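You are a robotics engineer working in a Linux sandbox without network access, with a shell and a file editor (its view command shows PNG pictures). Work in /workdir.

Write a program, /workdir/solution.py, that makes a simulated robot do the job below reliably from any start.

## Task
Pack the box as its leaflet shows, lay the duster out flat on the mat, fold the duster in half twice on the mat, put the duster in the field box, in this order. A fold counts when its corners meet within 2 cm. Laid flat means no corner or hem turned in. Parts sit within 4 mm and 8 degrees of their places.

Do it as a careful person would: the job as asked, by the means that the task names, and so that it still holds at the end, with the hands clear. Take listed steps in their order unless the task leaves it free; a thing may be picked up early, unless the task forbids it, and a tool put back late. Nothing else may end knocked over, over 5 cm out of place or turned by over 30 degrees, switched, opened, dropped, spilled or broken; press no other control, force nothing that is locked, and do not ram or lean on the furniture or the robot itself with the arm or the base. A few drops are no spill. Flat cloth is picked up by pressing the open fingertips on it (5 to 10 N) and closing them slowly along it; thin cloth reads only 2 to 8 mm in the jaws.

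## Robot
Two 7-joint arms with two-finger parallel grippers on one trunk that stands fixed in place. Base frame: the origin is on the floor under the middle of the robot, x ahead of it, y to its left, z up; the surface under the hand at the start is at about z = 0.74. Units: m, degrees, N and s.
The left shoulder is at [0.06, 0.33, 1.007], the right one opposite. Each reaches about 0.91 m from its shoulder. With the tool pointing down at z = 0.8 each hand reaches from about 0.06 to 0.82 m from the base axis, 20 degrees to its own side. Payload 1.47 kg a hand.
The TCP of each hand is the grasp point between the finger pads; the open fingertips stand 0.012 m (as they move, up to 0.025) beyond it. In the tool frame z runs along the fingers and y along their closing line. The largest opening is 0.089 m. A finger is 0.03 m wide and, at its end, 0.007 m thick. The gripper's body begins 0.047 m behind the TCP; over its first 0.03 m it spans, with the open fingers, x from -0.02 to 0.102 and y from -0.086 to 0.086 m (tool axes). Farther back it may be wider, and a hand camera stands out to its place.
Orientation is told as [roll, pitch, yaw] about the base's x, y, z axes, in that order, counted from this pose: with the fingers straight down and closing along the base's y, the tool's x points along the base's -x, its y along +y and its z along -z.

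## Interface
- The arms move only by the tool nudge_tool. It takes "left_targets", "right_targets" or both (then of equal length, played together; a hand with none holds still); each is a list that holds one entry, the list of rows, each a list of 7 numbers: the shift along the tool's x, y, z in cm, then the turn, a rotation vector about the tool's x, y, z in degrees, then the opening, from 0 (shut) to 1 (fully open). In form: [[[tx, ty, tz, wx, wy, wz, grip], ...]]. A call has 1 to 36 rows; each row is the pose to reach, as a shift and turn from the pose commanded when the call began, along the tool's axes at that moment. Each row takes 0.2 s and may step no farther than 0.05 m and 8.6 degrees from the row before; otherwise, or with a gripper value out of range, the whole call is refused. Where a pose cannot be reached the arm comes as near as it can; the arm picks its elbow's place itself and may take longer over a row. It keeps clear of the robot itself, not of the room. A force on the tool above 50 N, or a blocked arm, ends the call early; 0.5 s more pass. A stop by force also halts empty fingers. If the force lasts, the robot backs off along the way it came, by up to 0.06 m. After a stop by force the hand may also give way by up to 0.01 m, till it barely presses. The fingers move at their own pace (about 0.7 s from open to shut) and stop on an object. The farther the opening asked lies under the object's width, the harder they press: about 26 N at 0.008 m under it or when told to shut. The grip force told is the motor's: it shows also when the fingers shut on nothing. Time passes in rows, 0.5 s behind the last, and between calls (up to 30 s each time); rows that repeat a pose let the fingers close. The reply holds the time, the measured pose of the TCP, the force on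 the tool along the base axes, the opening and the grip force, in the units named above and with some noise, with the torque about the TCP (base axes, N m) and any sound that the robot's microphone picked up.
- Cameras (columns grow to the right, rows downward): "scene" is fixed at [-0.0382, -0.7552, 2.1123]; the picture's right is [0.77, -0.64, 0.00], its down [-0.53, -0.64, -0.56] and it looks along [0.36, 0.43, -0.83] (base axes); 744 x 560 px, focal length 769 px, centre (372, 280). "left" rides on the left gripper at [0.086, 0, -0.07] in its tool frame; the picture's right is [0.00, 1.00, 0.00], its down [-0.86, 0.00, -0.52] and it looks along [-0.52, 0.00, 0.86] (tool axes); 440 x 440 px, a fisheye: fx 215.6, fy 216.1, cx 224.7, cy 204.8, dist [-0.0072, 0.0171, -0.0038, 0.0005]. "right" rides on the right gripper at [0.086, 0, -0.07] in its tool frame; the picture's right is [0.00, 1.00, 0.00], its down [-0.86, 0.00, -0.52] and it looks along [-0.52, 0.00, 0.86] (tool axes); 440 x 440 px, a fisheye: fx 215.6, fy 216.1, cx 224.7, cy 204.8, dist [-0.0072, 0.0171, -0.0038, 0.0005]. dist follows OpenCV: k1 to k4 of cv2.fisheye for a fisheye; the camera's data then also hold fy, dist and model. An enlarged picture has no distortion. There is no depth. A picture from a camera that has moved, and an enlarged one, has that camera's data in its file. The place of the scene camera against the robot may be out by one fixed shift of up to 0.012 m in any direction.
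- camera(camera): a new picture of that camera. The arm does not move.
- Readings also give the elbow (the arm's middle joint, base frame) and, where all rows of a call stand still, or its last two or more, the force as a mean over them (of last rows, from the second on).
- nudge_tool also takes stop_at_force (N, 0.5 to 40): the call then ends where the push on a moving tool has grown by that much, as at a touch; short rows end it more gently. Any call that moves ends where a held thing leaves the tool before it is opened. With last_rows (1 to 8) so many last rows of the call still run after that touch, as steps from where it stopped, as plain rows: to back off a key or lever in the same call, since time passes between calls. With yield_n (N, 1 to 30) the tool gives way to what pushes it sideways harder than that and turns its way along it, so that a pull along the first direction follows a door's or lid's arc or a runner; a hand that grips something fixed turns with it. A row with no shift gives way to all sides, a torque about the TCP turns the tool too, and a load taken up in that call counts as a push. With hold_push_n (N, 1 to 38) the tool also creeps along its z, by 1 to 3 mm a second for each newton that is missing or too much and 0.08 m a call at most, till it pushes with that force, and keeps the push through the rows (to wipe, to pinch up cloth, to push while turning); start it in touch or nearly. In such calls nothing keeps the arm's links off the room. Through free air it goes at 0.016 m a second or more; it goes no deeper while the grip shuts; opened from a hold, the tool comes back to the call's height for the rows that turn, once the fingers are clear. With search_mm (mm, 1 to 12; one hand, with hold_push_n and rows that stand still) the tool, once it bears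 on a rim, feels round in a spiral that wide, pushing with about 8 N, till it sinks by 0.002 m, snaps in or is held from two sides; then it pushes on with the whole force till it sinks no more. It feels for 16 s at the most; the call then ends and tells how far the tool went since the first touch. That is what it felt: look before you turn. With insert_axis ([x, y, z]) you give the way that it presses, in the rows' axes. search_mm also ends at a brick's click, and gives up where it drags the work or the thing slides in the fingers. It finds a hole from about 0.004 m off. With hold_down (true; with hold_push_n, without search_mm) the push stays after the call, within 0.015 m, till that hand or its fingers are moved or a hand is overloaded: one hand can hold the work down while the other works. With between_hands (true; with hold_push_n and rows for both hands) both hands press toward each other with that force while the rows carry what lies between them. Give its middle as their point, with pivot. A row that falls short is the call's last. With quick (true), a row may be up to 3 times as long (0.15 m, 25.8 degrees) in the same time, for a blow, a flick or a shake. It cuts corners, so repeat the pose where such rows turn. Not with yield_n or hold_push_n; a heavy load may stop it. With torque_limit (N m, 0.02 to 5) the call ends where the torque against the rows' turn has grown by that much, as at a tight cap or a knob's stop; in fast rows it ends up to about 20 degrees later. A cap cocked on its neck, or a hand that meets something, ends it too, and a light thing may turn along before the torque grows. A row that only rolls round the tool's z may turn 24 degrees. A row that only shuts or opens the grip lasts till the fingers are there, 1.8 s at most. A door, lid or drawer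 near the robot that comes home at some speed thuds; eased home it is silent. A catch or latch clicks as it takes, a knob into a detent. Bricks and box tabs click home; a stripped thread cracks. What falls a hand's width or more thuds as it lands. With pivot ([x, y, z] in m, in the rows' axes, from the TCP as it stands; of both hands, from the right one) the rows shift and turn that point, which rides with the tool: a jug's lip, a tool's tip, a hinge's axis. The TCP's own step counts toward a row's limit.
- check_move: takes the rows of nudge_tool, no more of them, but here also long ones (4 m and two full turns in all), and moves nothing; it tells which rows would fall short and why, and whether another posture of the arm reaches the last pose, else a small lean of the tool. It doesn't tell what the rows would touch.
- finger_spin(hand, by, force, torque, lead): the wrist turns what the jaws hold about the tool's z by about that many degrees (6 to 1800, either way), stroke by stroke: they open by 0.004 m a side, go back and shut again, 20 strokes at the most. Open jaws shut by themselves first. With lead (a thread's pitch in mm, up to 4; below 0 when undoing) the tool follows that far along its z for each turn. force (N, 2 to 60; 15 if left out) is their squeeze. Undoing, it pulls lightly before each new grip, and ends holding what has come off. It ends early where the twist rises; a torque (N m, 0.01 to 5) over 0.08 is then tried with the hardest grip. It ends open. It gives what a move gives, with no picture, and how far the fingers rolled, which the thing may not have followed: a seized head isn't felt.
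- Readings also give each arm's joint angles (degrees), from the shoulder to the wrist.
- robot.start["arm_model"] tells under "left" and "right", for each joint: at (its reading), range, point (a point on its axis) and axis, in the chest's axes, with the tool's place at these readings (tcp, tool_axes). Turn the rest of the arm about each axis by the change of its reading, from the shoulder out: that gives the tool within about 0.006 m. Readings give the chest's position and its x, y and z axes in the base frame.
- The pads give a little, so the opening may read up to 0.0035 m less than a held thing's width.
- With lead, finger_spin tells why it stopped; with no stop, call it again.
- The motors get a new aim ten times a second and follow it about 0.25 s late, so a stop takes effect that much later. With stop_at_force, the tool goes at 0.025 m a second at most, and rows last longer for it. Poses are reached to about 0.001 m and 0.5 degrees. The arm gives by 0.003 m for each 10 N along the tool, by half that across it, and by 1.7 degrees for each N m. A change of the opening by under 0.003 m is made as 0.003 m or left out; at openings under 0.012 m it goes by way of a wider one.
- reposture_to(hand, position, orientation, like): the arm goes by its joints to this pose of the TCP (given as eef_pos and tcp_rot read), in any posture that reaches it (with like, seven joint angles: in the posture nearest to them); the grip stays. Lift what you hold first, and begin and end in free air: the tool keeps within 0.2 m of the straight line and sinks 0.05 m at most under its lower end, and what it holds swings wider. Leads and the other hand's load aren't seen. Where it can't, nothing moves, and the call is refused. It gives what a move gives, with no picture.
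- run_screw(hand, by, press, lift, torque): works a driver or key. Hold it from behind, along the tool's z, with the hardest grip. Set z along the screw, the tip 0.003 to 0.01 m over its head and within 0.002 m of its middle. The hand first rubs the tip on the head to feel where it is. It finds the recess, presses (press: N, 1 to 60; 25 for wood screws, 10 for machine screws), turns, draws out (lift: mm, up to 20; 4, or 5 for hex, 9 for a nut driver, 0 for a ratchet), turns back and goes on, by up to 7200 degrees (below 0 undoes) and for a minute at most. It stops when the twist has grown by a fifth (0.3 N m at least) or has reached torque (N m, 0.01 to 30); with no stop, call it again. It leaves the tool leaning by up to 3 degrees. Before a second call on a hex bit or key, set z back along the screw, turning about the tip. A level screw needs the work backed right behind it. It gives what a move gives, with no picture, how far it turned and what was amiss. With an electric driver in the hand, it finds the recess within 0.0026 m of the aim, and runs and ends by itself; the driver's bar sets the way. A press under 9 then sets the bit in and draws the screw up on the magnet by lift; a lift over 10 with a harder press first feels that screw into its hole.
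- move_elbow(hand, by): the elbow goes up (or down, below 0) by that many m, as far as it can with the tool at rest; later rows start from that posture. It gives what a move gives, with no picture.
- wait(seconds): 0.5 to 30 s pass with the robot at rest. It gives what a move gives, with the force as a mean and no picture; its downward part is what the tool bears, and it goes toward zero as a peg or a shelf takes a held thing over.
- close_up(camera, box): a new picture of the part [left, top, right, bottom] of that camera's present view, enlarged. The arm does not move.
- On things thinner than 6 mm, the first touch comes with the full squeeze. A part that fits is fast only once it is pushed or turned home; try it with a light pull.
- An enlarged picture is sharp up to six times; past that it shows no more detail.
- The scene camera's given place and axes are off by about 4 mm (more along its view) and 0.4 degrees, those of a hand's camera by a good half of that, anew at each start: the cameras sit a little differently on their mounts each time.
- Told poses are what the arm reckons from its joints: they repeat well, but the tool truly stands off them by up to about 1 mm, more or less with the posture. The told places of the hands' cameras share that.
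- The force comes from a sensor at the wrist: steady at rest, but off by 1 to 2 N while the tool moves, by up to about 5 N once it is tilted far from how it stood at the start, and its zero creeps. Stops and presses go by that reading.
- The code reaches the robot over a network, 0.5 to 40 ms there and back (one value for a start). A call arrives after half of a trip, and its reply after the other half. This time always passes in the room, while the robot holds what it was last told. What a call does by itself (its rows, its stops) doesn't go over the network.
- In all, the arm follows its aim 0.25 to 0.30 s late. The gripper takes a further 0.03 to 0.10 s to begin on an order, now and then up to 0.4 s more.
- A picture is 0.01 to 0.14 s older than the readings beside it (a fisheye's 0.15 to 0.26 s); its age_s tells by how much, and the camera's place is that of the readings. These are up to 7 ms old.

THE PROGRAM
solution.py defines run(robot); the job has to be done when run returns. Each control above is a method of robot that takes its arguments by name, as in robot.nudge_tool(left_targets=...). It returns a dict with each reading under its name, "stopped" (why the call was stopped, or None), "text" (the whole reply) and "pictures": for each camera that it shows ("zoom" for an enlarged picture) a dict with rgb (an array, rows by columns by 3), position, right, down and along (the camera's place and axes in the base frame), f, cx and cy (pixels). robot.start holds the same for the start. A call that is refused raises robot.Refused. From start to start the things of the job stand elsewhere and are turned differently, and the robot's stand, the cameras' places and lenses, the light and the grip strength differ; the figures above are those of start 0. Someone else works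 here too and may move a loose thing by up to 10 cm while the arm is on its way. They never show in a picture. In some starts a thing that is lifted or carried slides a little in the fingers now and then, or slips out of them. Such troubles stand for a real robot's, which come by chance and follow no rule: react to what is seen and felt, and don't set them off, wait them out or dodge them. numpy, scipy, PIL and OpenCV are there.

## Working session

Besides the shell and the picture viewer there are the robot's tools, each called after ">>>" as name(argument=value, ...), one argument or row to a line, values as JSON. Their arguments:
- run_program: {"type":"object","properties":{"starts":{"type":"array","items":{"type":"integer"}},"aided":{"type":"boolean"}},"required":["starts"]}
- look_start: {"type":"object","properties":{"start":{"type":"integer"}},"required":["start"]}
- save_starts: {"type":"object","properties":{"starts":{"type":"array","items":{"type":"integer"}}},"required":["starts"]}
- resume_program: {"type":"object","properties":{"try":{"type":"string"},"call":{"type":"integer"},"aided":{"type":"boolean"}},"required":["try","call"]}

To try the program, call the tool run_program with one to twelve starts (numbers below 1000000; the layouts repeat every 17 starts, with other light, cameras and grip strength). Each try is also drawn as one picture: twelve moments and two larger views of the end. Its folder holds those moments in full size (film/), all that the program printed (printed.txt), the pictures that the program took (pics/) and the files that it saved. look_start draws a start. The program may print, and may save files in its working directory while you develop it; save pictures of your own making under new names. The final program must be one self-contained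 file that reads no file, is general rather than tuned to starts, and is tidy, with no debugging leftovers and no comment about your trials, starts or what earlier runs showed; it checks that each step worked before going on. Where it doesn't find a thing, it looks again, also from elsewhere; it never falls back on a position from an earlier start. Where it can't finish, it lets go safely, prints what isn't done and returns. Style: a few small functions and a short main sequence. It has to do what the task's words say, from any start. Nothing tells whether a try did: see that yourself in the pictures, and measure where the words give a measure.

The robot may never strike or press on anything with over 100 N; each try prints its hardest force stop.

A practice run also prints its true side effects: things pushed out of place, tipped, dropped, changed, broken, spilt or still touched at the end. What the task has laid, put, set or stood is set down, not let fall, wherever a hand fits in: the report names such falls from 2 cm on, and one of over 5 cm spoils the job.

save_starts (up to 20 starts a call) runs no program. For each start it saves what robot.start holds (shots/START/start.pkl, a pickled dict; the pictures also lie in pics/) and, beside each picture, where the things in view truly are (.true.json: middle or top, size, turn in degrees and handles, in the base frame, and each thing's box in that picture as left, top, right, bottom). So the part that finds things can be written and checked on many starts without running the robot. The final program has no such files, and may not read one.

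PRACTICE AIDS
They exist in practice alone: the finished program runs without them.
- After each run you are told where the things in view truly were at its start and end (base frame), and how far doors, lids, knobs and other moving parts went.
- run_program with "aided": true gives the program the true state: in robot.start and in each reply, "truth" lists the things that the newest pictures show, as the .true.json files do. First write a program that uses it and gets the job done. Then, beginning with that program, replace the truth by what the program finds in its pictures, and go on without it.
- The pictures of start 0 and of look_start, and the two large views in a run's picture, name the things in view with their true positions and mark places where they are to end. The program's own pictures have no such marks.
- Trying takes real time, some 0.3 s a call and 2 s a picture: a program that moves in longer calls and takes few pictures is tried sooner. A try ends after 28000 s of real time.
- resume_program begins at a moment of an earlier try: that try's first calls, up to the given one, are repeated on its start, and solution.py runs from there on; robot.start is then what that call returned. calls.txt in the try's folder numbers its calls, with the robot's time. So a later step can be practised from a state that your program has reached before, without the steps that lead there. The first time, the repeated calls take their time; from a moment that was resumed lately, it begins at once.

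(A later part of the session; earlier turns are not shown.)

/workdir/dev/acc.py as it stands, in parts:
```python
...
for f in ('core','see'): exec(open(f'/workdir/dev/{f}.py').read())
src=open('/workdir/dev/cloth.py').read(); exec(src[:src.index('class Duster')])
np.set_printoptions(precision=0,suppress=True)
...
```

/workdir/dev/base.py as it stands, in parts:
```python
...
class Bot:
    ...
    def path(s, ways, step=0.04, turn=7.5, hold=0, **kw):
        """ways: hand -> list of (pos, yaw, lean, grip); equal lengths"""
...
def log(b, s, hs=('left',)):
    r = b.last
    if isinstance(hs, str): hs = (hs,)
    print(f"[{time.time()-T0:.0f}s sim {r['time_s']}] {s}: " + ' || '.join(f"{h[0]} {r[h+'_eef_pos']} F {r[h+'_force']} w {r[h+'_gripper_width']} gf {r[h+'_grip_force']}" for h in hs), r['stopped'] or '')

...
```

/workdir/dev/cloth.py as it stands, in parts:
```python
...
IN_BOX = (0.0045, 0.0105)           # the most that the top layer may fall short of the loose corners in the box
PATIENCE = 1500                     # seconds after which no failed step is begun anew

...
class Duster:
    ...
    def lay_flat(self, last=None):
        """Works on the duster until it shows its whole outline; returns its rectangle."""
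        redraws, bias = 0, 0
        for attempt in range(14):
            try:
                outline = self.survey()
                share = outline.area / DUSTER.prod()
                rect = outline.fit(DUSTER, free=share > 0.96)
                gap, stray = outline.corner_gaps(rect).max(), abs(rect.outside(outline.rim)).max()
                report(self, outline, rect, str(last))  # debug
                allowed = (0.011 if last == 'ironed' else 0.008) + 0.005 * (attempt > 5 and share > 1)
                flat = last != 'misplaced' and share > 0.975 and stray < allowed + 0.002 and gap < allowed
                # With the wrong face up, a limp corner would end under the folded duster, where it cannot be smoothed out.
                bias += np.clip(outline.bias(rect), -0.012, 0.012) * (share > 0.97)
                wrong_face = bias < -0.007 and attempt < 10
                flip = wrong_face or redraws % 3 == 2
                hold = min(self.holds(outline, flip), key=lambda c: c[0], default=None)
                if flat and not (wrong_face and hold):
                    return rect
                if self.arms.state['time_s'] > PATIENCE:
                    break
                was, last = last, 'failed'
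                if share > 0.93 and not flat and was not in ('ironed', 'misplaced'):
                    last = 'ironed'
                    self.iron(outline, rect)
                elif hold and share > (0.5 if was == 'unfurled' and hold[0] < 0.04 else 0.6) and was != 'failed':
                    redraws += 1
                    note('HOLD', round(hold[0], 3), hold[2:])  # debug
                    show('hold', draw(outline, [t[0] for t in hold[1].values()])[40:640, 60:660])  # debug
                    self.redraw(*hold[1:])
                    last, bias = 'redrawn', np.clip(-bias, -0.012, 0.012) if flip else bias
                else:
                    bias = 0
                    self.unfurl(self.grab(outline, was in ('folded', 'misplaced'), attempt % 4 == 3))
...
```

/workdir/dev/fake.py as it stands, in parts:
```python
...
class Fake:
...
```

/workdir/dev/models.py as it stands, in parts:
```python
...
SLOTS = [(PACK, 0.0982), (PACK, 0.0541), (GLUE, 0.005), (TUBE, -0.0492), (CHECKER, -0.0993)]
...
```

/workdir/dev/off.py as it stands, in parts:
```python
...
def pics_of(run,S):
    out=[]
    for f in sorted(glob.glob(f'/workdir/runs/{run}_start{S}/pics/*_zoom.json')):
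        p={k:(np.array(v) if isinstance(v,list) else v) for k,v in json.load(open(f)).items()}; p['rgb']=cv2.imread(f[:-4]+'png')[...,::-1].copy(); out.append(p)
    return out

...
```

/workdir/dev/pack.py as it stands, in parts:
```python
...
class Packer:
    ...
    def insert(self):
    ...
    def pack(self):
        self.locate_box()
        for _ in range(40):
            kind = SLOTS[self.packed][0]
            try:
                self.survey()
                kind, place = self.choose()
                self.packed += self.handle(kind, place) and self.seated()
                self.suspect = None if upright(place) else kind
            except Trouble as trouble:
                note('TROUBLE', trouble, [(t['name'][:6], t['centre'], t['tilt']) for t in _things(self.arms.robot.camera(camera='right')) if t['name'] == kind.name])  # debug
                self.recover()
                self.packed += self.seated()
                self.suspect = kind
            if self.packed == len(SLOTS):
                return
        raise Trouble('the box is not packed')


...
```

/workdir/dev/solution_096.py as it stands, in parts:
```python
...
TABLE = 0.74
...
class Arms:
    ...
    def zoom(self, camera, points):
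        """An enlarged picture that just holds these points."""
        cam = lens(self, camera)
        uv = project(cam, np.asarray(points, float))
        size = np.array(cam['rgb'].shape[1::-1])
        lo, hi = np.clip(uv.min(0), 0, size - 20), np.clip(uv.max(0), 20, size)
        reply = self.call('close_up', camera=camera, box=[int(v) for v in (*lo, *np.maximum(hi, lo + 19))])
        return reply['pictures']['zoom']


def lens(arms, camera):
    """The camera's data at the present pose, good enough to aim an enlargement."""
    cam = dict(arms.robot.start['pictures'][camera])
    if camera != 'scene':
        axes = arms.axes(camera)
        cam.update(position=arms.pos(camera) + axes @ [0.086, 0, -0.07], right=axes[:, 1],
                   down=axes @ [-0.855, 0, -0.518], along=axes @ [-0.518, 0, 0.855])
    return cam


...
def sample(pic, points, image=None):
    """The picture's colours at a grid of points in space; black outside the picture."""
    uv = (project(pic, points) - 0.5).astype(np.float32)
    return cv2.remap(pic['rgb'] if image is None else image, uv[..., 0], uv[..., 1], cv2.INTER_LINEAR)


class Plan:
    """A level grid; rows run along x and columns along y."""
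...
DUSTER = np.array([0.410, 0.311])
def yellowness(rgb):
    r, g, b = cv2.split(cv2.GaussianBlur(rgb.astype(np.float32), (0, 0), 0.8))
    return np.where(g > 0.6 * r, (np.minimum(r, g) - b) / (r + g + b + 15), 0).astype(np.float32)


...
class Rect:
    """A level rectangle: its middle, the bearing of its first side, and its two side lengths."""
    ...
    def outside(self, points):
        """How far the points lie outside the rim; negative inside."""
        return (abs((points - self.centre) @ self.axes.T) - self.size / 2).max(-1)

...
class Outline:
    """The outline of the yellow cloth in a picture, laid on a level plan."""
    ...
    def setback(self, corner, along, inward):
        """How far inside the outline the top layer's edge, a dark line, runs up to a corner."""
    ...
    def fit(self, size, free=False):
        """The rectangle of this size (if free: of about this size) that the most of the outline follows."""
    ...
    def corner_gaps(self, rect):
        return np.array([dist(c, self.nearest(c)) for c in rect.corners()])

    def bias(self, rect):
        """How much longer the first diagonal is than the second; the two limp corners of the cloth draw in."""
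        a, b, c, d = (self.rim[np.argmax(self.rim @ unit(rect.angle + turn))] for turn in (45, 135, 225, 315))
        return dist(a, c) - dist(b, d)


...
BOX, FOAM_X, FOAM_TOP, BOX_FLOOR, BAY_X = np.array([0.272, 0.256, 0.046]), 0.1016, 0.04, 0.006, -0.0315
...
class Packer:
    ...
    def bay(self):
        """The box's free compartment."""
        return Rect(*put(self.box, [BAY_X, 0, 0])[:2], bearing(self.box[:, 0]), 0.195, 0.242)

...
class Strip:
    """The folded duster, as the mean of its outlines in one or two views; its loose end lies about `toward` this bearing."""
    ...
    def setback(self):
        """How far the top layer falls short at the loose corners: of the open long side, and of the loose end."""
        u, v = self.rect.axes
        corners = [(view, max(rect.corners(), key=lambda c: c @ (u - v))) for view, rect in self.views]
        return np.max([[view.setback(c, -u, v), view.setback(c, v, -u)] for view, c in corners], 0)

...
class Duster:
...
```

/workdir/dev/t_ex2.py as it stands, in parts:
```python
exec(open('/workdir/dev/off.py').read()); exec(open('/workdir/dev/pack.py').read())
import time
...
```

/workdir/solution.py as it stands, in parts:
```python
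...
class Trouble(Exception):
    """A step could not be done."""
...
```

```bash
cd /workdir; cat > dev/post.py <<'EOF'
import sys, json, glob, numpy as np, cv2
g={}; exec(open('/workdir/dev/solution_096.py').read(), g); globals().update(g)
MY={133:0.074,138:0.124}
for s in map(int, sys.argv[1:]):
    d=f'/workdir/runs/096_start{s}'; my=MY.get(s,0.024)
    times=[float(l.split()[1]) for l in open(d+'/calls.txt') if 'close_up' in l]
    files=sorted(glob.glob(d+'/pics/*_zoom.json'), key=lambda f:int(f.split('/')[-1].split('_')[0]))
    du=Duster(None,[0.482,my]); out=[]; tiles=[]
    for t,f in zip(times,files):
        pic=json.load(open(f)); p=np.array(pic['position'])
        for k in ('position','right','down','along'): pic[k]=np.array(pic[k])
        load=lambda: cv2.imread(f[:-4]+'png')[...,::-1].copy()
        if abs(p[2]-1.19)<0.004 and abs(p[0]-0.5)<0.012 and abs(p[1]-my-0.128)<0.02:
            pic['rgb']=load()
            try:
                o=Outline(pic,du.plan,du.allowed); share=o.area/DUSTER.prod()
                if share>0.9:
                    r=o.fit(DUSTER,free=share>0.96)
                    out.append(f'{t:.0f}:S{share:.2f}/g{1000*o.corner_gaps(r).max():.0f}/s{1000*abs(r.outside(o.rim)).max():.0f}/b{1000*o.bias(r):.0f}')
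                else: out.append(f'{t:.0f}:S{share:.2f}')
                im=cv2.resize(o.image[::-1,::-1],(132,121),interpolation=cv2.INTER_AREA)[...,::-1].copy(); cv2.putText(im,f'{t:.0f}',(2,12),0,0.45,(255,255,255),1); tiles.append(im)
            except Trouble: out.append(f'{t:.0f}:none')
        elif p[1]<my-0.4 and abs(p[2]-1.13)<0.004 and abs(p[0]-0.3635)<0.01: out.append(f'{t:.0f}:BOX')
        elif tiles and abs(p[2]-1.175)<0.008 and pic['right'][0]>0.9: out.append(f'{t:.0f}:m')
        elif tiles and abs(p[2]-1.075)<0.008 and pic['right'][0]>0.9: out.append(f'{t:.0f}:P')
    print(s,' '.join(out)); 
    tiles+= [tiles[0]*0]*(-len(tiles)%14)
    cv2.imwrite(f'/workdir/tmp/post{s}.png', np.vstack([np.hstack(tiles[i:i+14]) for i in range(0,len(tiles),14)]))
EOF
(timeout 100 python3 dev/post.py 132 133 135 130 134 136 > tmp/pa.txt 2>&1 &  timeout 100 python3 dev/post.py 137 139 142 138 140 141 > tmp/pb.txt 2>&1; wait); cat tmp/pa.txt tmp/pb.txt; python3 -c "
import cv2,numpy as np
cv2.imwrite('/workdir/tmp/post.png',np.vstack([np.pad(cv2.imread(f'/workdir/tmp/post{s}.png'),((0,6),(0,0),(0,0)),constant_values=255) for s in (132,133,135,137,139,142)]))"
```

```text
132 130:S0.19 251:S0.97/g18/s16/b14 275:S1.02/g5/s5/b-5 277:m 308:m 352:P 375:P 394:P 578:S1.00/g12/s14/b-7 601:S1.02/g6/s14/b-13 632:S1.00/g32/s23/b32 646:S1.00/g34/s24/b38 680:S1.00/g30/s21/b44 700:S1.03/g21/s15/b20 728:S1.00/g35/s26/b-41 748:S1.02/g22/s15/b-22 780:S1.02/g19/s15/b16 803:S1.03/g5/s4/b2 805:m 873:P 884:S0.29 938:S0.19 1057:S0.42 1134:S0.36 1239:S0.94/g43/s31/b-48 1252:S0.97/g34/s24/b-41 1283:S0.99/g25/s18/b25 1307:S1.03/g6/s5/b5 1308:m 1338:m 1380:P 1400:P 1419:P 1434:P 1474:S0.15 1572:S0.85
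133 117:S0.19 255:S0.59 377:S0.69 406:S0.92/g56/s40/b33 440:S0.95/g32/s23/b15 463:S0.97/g23/s16/b-5 492:S0.95/g28/s20/b14 513:S0.72 552:S0.89 583:S0.95/g36/s27/b-4 607:S0.93/g38/s27/b-21 637:S0.97/g25/s17/b6 659:S0.98/g25/s17/b-19 692:S0.97/g28/s19/b-8 719:S0.98/g23/s16/b-9 742:S0.98/g24/s17/b-10 772:S0.92/g37/s32/b28 798:S0.92/g36/s29/b-5 826:S0.96/g27/s19/b20 846:S0.98/g20/s14/b-7 874:S0.94/g37/s27/b-5 896:S0.94/g35/s25/b-20 921:S0.96/g28/s19/b-5 943:S0.95/g44/s31/b6 973:S0.96/g32/s23/b-1 996:S0.97/g26/s18/b-7 1025:S0.97/g29/s21/b-3 1048:S0.97/g30/s22/b-11 1081:S0.97/g29/s21/b-10 1105:S0.96/g30/s22/b-3 1136:S0.87 1170:S0.96/g33/s24/b21 1195:S0.92/g36/s29/b-7 1227:S0.96/g33/s23/b4 1261:S0.97/g21/s15/b11 1293:S0.91/g66/s47/b-28 1324:S0.94/g44/s31/b-0 1348:S0.96/g20/s15/b-5 1381:S0.94/g39/s27/b-8 1415:S0.95/g34/s25/b-4 1442:S0.96/g31/s22/b-7 1479:S0.95/g35/s25/b-1
135 192:S0.17 294:S0.89 322:S0.98/g24/s17/b19 346:S1.00/g13/s9/b14 372:S0.99/g19/s14/b26 392:S0.99/g11/s11/b21 425:S0.97/g20/s16/b-3 448:S0.99/g5/s4/b-8 483:S0.54 606:S0.88 636:S0.98/g35/s25/b-32 656:S0.97/g31/s22/b-45 684:S0.96/g28/s20/b52 706:S1.01/g5/s4/b12 709:m 742:m 782:P 802:P 821:P 982:S0.55 1121:S0.53 1270:S0.75 1300:S0.95/g39/s28/b24 1333:S0.95/g36/s28/b36 1361:S0.98/g29/s20/b49 1384:S0.99/g30/s21/b42 1417:S0.99/g33/s23/b-22 1453:S0.99/g8/s5/b-10 1483:S0.96/g15/s12/b32 1508:S1.00/g12/s9/b21
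130 295:S0.18 393:S0.31 492:S0.69 523:S0.96/g22/s15/b-37 543:S0.99/g21/s14/b-34 569:S1.01/g23/s16/b17 581:S1.01/g6/s5/b5 582:m 614:m 658:P 680:P 700:P
134 478:S0.17 620:S0.71 653:S1.00/g18/s12/b13 676:S1.03/g3/s6/b3 677:m 755:P 778:P 884:S0.18 1020:S0.99/g11/s12/b4 1042:S1.02/g4/s6/b6 1044:m 1075:m 1117:P 1139:P
136 289:S0.20 406:S0.84 433:S1.00/g20/s14/b20 454:S1.02/g6/s5/b13 456:m 487:m 532:P 553:P 572:P
137 124:S0.18 259:S0.88 285:S0.98/g28/s19/b35 310:S0.98/g17/s12/b19 337:S0.99/g25/s18/b25 360:S1.00/g12/s9/b15 389:S0.99/g21/s14/b-33 411:S1.01/g6/s4/b-12 442:S0.98/g17/s14/b17 465:S1.01/g9/s7/b10 467:m 499:m 537:P 559:P 662:S0.20 767:S0.74 794:S0.68 822:S0.99/g21/s14/b-27 845:S1.01/g3/s4/b-7 874:S0.99/g16/s13/b21 896:S1.01/g7/s5/b6 898:m 929:m 965:m 974:S0.47 1103:S0.81 1136:S0.97/g36/s26/b-40 1168:S0.99/g25/s18/b-20 1199:S0.98/g20/s15/b29 1223:S1.00/g19/s13/b16 1257:S0.98/g20/s14/b-20 1283:S1.01/g6/s4/b-10 1316:S0.99/g19/s13/b24 1341:S1.01/g4/s3/b5 1343:m 1376:m 1415:P 1426:S0.27 1554:S0.78
139 173:S0.19 293:S0.85 319:S0.86 343:S0.96/g27/s23/b13 365:S0.98/g22/s16/b29 400:S1.00/g17/s12/b-11 422:S1.02/g9/s6/b-16 453:S1.01/g33/s25/b61 491:S1.00/g32/s23/b55 518:S0.97/g21/s14/b39 543:S0.86 573:S0.98/g26/s18/b-27 596:S1.03/g7/s5/b-6 597:m 629:m 660:P 674:S0.28 705:S0.18 838:S0.84 869:S0.98/g21/s14/b-36 891:S1.02/g10/s7/b-20 918:S1.01/g26/s18/b25 932:S1.02/g14/s10/b17 934:m 976:S0.51 1115:S0.88 1145:S0.87 1170:S0.94/g22/s32/b1 1193:S0.96/g12/s16/b-5 1222:S1.00/g16/s12/b-5 1248:S1.01/g14/s18/b14 1249:m 1323:P 1342:P 1361:P 1370:S0.26 1511:S0.83
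142 155:S0.18 255:S0.83 289:S0.98/g14/s10/b11 310:S1.00/g5/s4/b8 311:m 347:m 385:P 396:S0.27 453:S0.16 596:S0.82 624:S0.88 665:S0.99/g25/s19/b-16 676:S0.69 705:S0.96/g24/s17/b32 727:S1.01/g6/s5/b6 728:m 756:m 790:S0.16 928:S0.56 957:S0.95/g39/s28/b-46 990:S0.99/g20/s14/b-25 1018:S0.97/g19/s14/b28 1042:S1.00/g6/s4/b10 1045:m 1080:m 1102:m 1111:S0.47 1261:S0.86 1291:S0.92/g41/s44/b15 1319:S0.95/g37/s26/b53 1352:S0.99/g32/s22/b30 1385:S0.51 1510:S0.86
138 170:S0.20 319:S0.88 346:S1.01/g26/s18/b36 368:S1.03/g4/s7/b3 369:m 404:m 448:P 470:P
140 170:S0.17 293:S0.88 321:S1.01/g18/s12/b16 343:S1.03/g5/s4/b7 345:m 376:m 424:P 446:P 466:P 579:S0.14 613:S0.15 759:S0.76 788:S0.98/g33/s23/b-47 812:S1.01/g34/s24/b-40 841:S0.96/g35/s24/b53 865:S1.02/g4/s5/b3 866:m 902:m 944:P 966:P 986:P
141 188:S0.18 305:S0.21 440:S0.69 475:S1.00/g25/s18/b-34 497:S1.00/g17/s12/b-22 527:S0.97/g21/s15/b17 554:S0.99/g12/s8/b8 587:S0.99/g10/s13/b-7 612:S1.02/g7/s5/b-4 645:S1.00/g18/s13/b18 659:S1.02/g4/s4/b6 660:m 689:m 730:P 750:P
```

View /workdir/tmp/post.png

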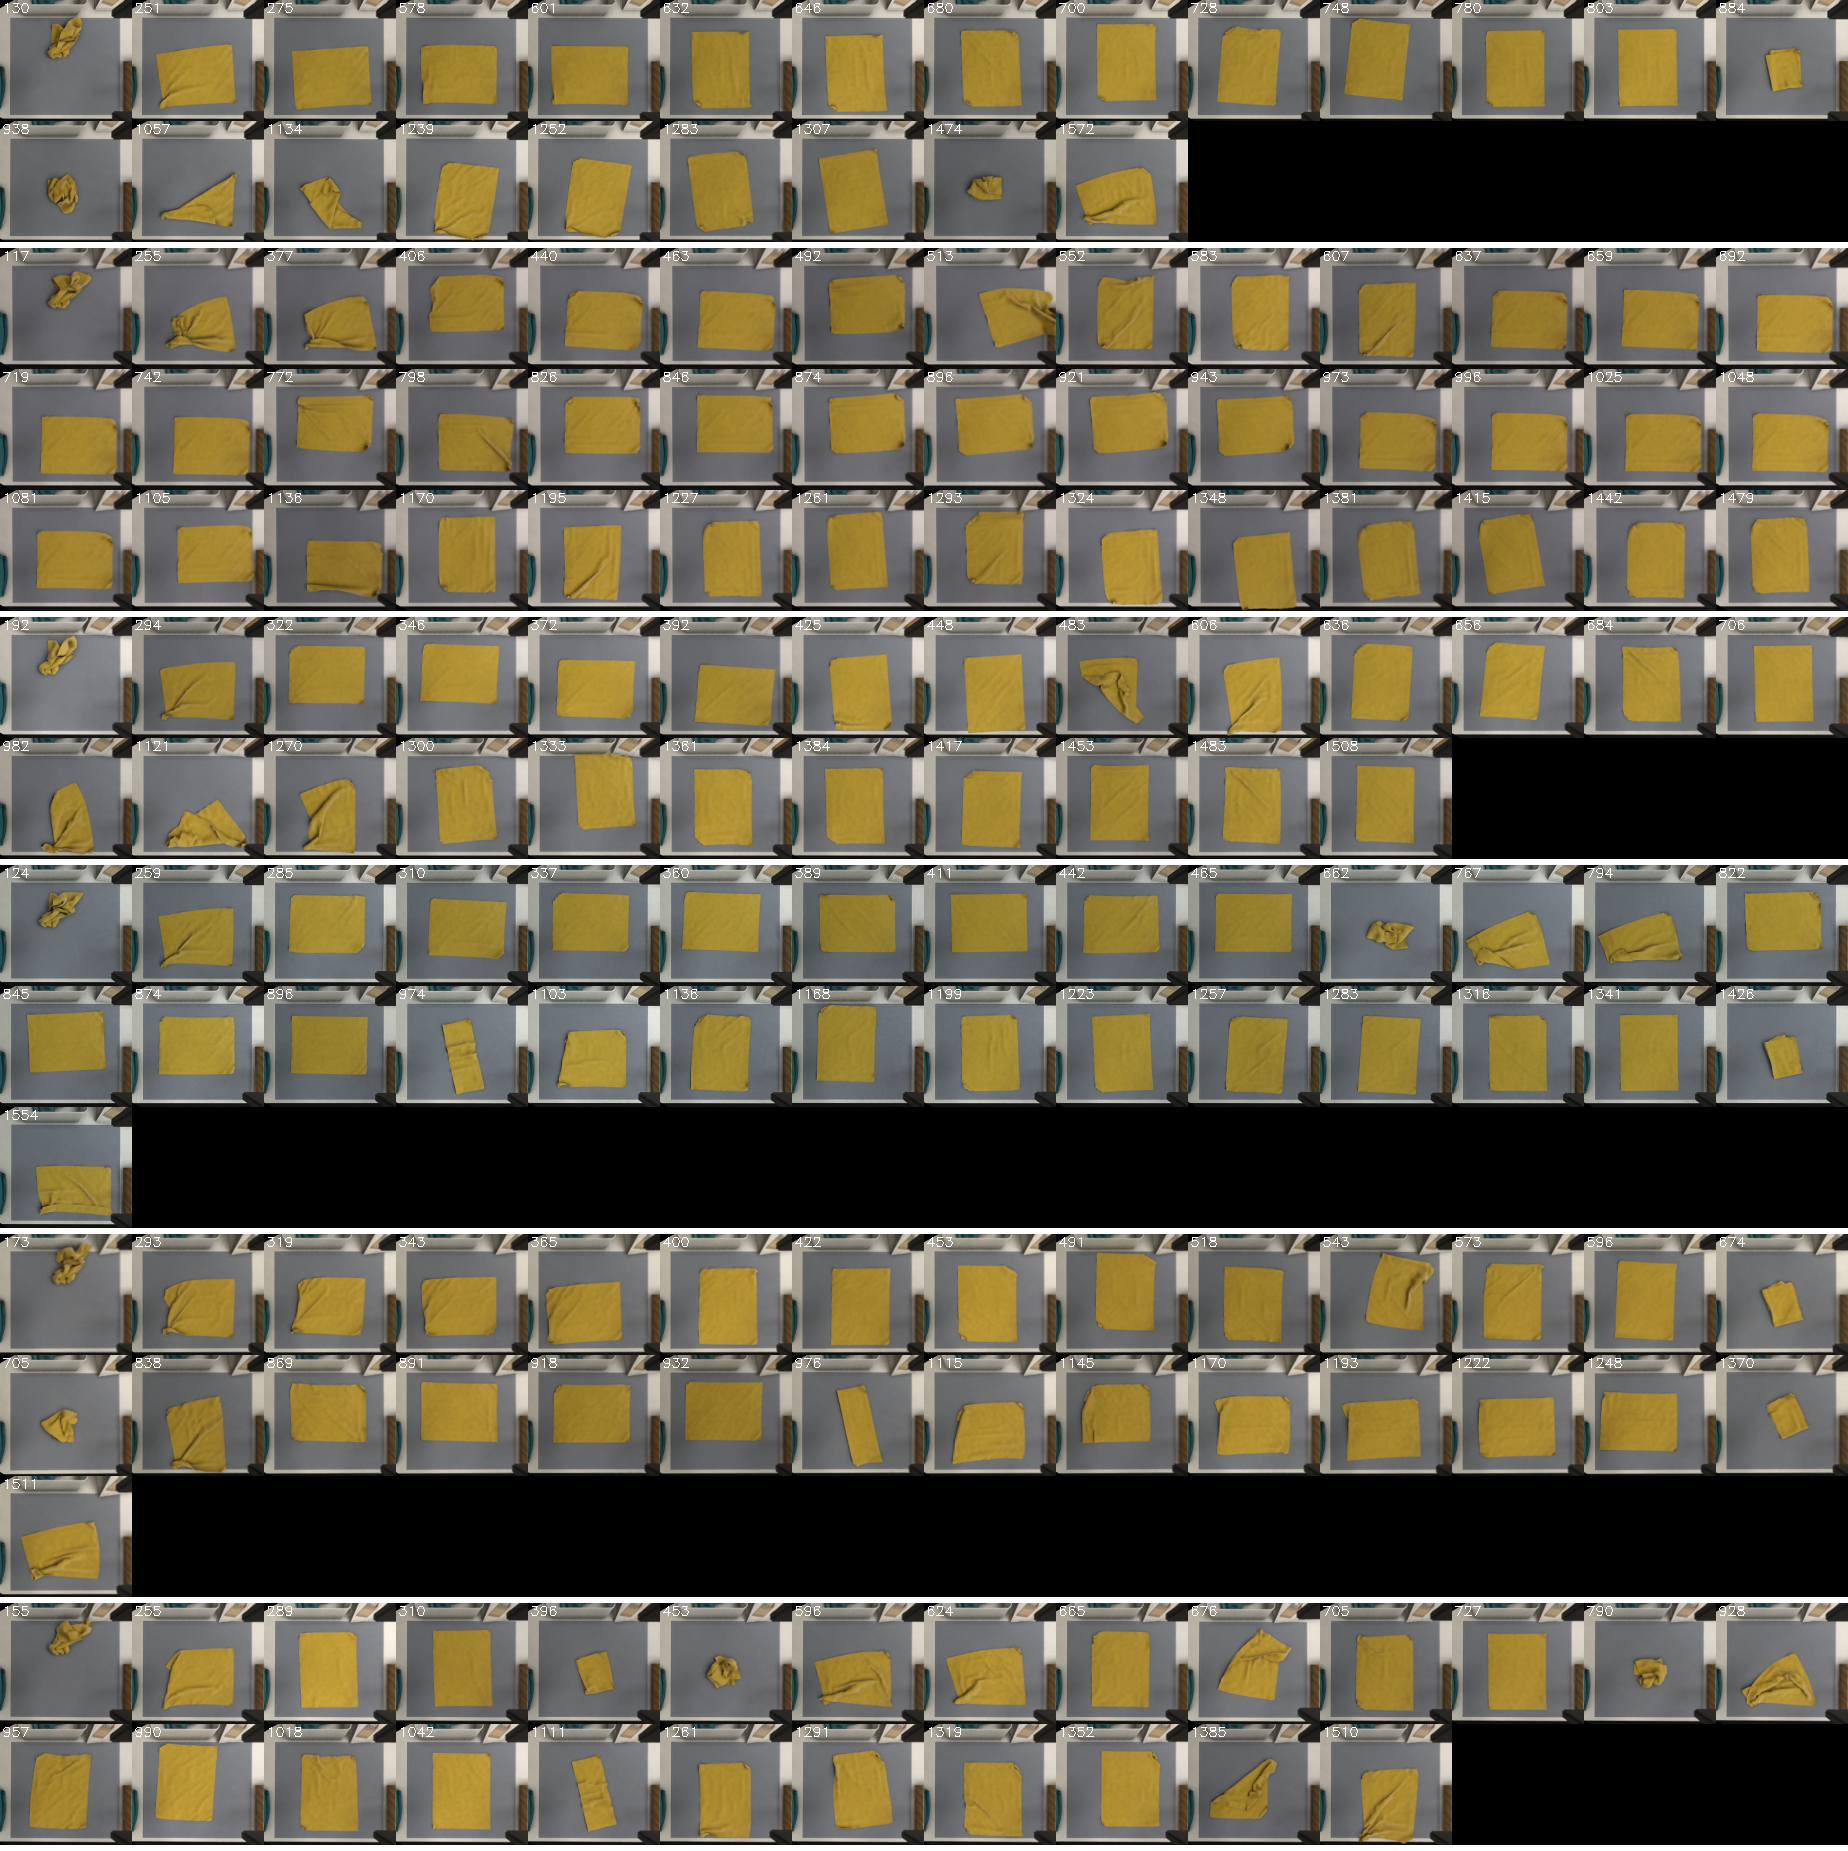

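```bash
cd /workdir; cat > dev/post2.py <<'EOF'
import json, glob, numpy as np, cv2
g={}; exec(open('/workdir/dev/solution_096.py').read(), g); globals().update(g)
def pics(s):
    d=f'/workdir/runs/096_start{s}'
    times=[float(l.split()[1]) for l in open(d+'/calls.txt') if 'close_up' in l]
    return list(zip(times,sorted(glob.glob(d+'/pics/*_zoom.json'), key=lambda f:int(f.split('/')[-1].split('_')[0]))))
def load(f):
    pic=json.load(open(f))
    for k in ('position','right','down','along'): pic[k]=np.array(pic[k])
    pic['rgb']=cv2.imread(f[:-4]+'png')[...,::-1].copy(); return pic
def tile(s,t,c,h,n=380):
    tt,f=min(pics(s),key=lambda p:abs(p[0]-t)); im=sample(load(f),Plan(c,(h,h),TABLE+0.004).points)[::-1,::-1,::-1]
    im=cv2.resize(im,(n,n),interpolation=cv2.INTER_AREA).copy(); cv2.putText(im,f'{s} {tt:.0f}',(4,16),0,0.6,(255,255,255),2); return im
rows=[np.hstack([tile(133,t,[0.48,0.02],0.27) for t in (377,463,742,1048,1479)])]
rows.append(np.hstack([tile(s,t,[0.46,0.02],0.16) for s,t in ((132,873),(139,660),(139,1361),(142,385),(137,1415))]))
box=[]
for s in (130,132,134,135,136,137,138,140,141):
    my={138:0.124}.get(s,0.024); bay=Rect(0.3435,my-0.445,0,0.195,0.242); out=[]
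    for t,f in pics(s):
        p=json.load(open(f))['position']
        if abs(p[2]-1.13)<0.012 and abs(p[1]-(my-0.445+0.03-0.126))<0.03 and abs(p[0]-0.3635)<0.03 and t>400:
            pic=load(f); plan=Plan(bay.centre,(0.13,0.16),TABLE+0.018); y=sample(pic,plan.points,yellowness(pic['rgb']))
            try:
                o=Outline(pic,plan,y>max(0.185,0.83*np.percentile(y,90))); st=Strip([o],np.array([0.215,0.167]),90)
                out.append(f'{t:.0f}:a{o.area/DUSTER.prod():.2f} sb{(st.setback()*1000).round()} size{(st.rect.size*1000).round()}')
                if len(out)==1 and s in (132,134,135,137,140): box.append(tile(s,t,bay.centre,0.16))
            except Trouble: out.append(f'{t:.0f}:none')
    print(s,out)
if len(box)==5: rows.append(np.hstack(box))
cv2.imwrite('/workdir/tmp/post2.png',np.vstack(rows))
EOF
timeout 100 python3 dev/post2.py
```

```text
130 ['725:a0.24 sb[4. 0.] size[204. 151.]']
132 ['418:a0.24 sb[15.  0.] size[204. 151.]', '424:a0.24 sb[15.  0.] size[205. 151.]', '1457:none', '1462:none', '1468:none']
134 ['802:a0.25 sb[13.  0.] size[203. 152.]', '808:a0.24 sb[0. 0.] size[203. 152.]', '871:none', '879:none', '1164:a0.23 sb[ 9. 12.] size[196. 146.]', '1173:a0.23 sb[4. 9.] size[197. 147.]']
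135 ['844:a0.24 sb[8. 0.] size[201. 149.]', '850:a0.24 sb[8. 0.] size[201. 149.]']
136 ['597:a0.24 sb[4. 0.] size[200. 152.]']
137 ['584:a0.26 sb[4. 0.] size[204. 158.]', '590:a0.26 sb[5. 0.] size[204. 158.]', '652:none', '657:none']
138 ['494:a0.25 sb[4. 0.] size[202. 153.]']
140 ['493:a0.24 sb[ 0. 20.] size[199. 150.]', '498:a0.24 sb[ 0. 21.] size[199. 150.]', '565:none', '573:none', '1012:a0.24 sb[0. 4.] size[202. 151.]']
141 ['776:a0.25 sb[4. 0.] size[204. 154.]']
```

View /workdir/tmp/post2.png

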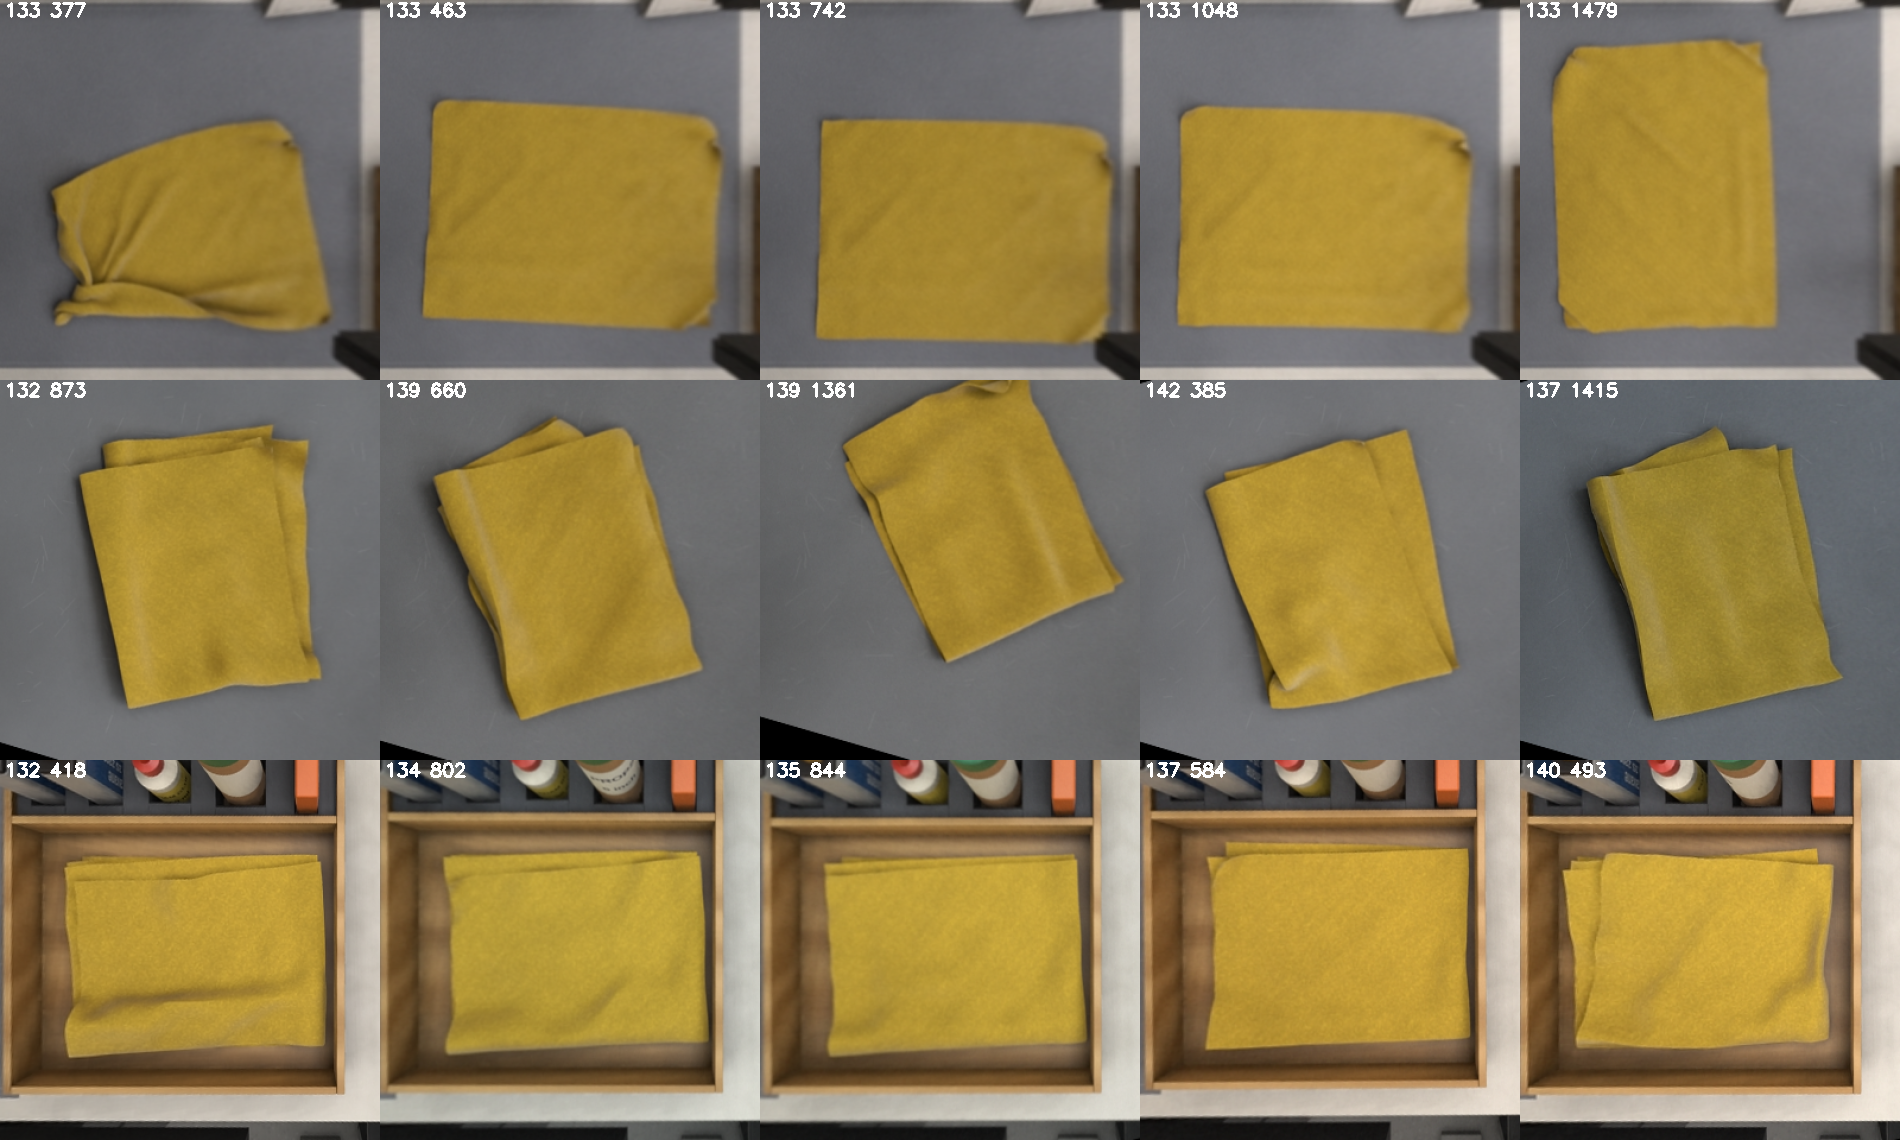

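```bash
cd /workdir; cp dev/cloth.py dev/cloth_096.py; python3 - <<'EOF'
def sub(path, pairs):
    s=open(path).read()
    for a,b in pairs:
        assert s.count(a)==1,(a,s.count(a)); s=s.replace(a,b)
    open(path,'w').write(s)
sub('/workdir/dev/cloth.py',[
("PATIENCE = 1500 ","PATIENCE = 6000 "),
("for attempt in range(14):","for attempt in range(16):"),
("allowed = (0.011 if last == 'ironed' else 0.008) + 0.005 * (attempt > 5 and share > 1)","allowed = 0.011 if last == 'ironed' else 0.008"),
("was, last = last, 'failed'\n","was, last, stuck = last, 'failed', attempt == 15\n"),
("and was not in ('ironed', 'misplaced'):","and was not in ('ironed', 'misplaced') and not stuck:"),
("and was != 'failed':","and was != 'failed' and not stuck:"),
])
sub('/workdir/dev/pack.py',[("raise Trouble('the box is not packed')","raise Trouble(f'the {SLOTS[self.packed][0].name} is not in its slot')")])
EOF
grep -n "Kind(" dev/models.py | cut -c1-90; grep -n -A22 "^def find_mat" dev/*.py | grep -v "_0[0-9][0-9].py\|solution_\|dev/t_\|dev/x\|cloth_lib\|base.py" | grep angle | cut -c1-200
python3 dev/tidy.py; python3 -m py_compile solution.py; diff dev/solution_096.py solution.py
cat > dev/dry.py <<'EOF'
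import sys; sys.path.insert(0,'/workdir/dev')
from fake import Fake
g={}; exec(compile(open('/workdir/solution.py').read(),'solution.py','exec'),g)
D=g['Duster']; log=[]
for n in ('iron','redraw','unfurl'):
    setattr(D,n,(lambda f,n: lambda self,*a: (log.append(n), f(self,*a))[1])(getattr(D,n),n))
g['PATIENCE']=int(sys.argv[1]); g['locate_mat']=lambda arms: g['np'].array([0.482,0.024]); g['Packer'].pack=lambda self: None
g['DUSTER']=g['np'].array([0.408,0.312]); g['Outline'].corner_gaps=lambda self,r: g['np'].full(4,0.03)
f=Fake(15); g['run'](f); print(log, f.t, f.calls)
EOF
timeout 100 python3 dev/dry.py 620 | grep -v "^REACH\|^Q7" | tail
```

```text
43:PACK = Kind('flight pack', (0.024, 0.034, 0.111), 0.104, 0.078, [stand(0.0085, 0.016, 0
45:GLUE = Kind('glue bottle', (0.03, 0.03, 0.102), 0.065, 0.044, [
48:TUBE = Kind('propeller tube', (0.036, 0.036, 0.135), 0.135, 0.105, [
51:CHECKER = Kind('cell checker', (0.016, 0.048, 0.076), 0.076, 0.05, [stand(0.0152, 0.047
dev/models.py-216-    middle, angle, size = level_view(pic, plan, (blueness > np.median(blueness[pale]) + 0.025) & (abs(2 * g - r - b) < 0.12 * g) & (g > 0.3 * g[pale].mean()))
undefined set()
unused set()
unused in find_mat {'angle'}
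unused attrs set()
1846 lines
1165c1165
<         raise Trouble('the box is not packed')
---
>         raise Trouble(f'the {SLOTS[self.packed][0].name} is not in its slot')
1183c1183
< PATIENCE = 1500                     # seconds after which no failed step is begun anew
---
> PATIENCE = 6000                     # seconds after which no failed step is begun anew
1573c1573
<         for attempt in range(14):
---
>         for attempt in range(16):
1579c1579
<                 allowed = (0.011 if last == 'ironed' else 0.008) + 0.005 * (attempt > 5 and share > 1)
---
>                 allowed = 0.011 if last == 'ironed' else 0.008
1590,1591c1590,1591
<                 was, last = last, 'failed'
<                 if share > 0.93 and not flat and was not in ('ironed', 'misplaced'):
---
>                 was, last, stuck = last, 'failed', attempt == 15
>                 if share > 0.93 and not flat and was not in ('ironed', 'misplaced') and not stuck:
1594c1594
<                 elif hold and share > (0.5 if was == 'unfurled' and hold[0] < 0.04 else 0.6) and was != 'failed':
---
>                 elif hold and share > (0.5 if was == 'unfurled' and hold[0] < 0.04 else 0.6) and was != 'failed' and not stuck:
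Stopped, as the duster does not lie flat. Not done: laying the duster flat, folding it twice, putting it in the box.
['iron', 'redraw', 'iron', 'redraw', 'iron', 'redraw', 'iron', 'redraw', 'iron', 'redraw', 'iron', 'redraw', 'iron', 'redraw', 'iron', 'unfurl', 'iron', 'redraw', 'iron', 'redraw', 'iron', 'redraw', 'iron', 'redraw', 'iron', 'redraw', 'iron', 'redraw'] 641.2 332
```

```bash
cd /workdir; sed -i '216s/middle, angle, size = /middle, _, size = /' dev/models.py; python3 dev/tidy.py; python3 -m py_compile solution.py; timeout 100 python3 dev/dry.py 100 | grep -v "^REACH\|^Q7" | tail -2; grep -nE "note\(|show\(|keep\(|trace\(|truth|debug|open\(|pickle|imwrite" solution.py; grep -n "print(\|^import\|^from" solution.py | cut -c1-150; grep -n "  # \|^ *# " solution.py | grep -iE "start [0-9]|trial|earlier|tried|runs" ; tail -18 solution.py
```

```text
undefined set()
unused set()
unused attrs set()
1846 lines
Stopped, as the duster does not lie flat. Not done: laying the duster flat, folding it twice, putting it in the box.
['iron', 'redraw', 'iron', 'redraw', 'iron'] 113.3 61
5:import contextlib
6:import itertools
8:import numpy as np
9:import cv2
10:from scipy import ndimage, optimize
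11:from scipy.spatial.transform import Rotation as Rot
1821:                print('Not quite done: the duster lies folded in the box, but its corners may have drifted apart there.')
1843:        print(f"Stopped, as {trouble}. Not done: {', '.join(undone)}.")
            take_back(duster, bay)


def run(robot):
    undone = ['packing the box', 'laying the duster flat', 'folding it twice', 'putting it in the box']
    arms, duster = Arms(robot), None
    try:
        arms.move({'right': [arms.now('right') + max(0, 1.12 - arms.pos('right')[2]) * UP]})
        mat = locate_mat(arms)
        duster, packer = Duster(arms, mat), Packer(arms, mat)
        arms.move({'left': [duster.parked('left')]}, quick=True)
        packer.pack()
        undone.pop(0)
        fold_and_stow(duster, packer, undone)
    except Trouble as trouble:
        print(f"Stopped, as {trouble}. Not done: {', '.join(undone)}.")
        if duster:
            duster.let_go()
```

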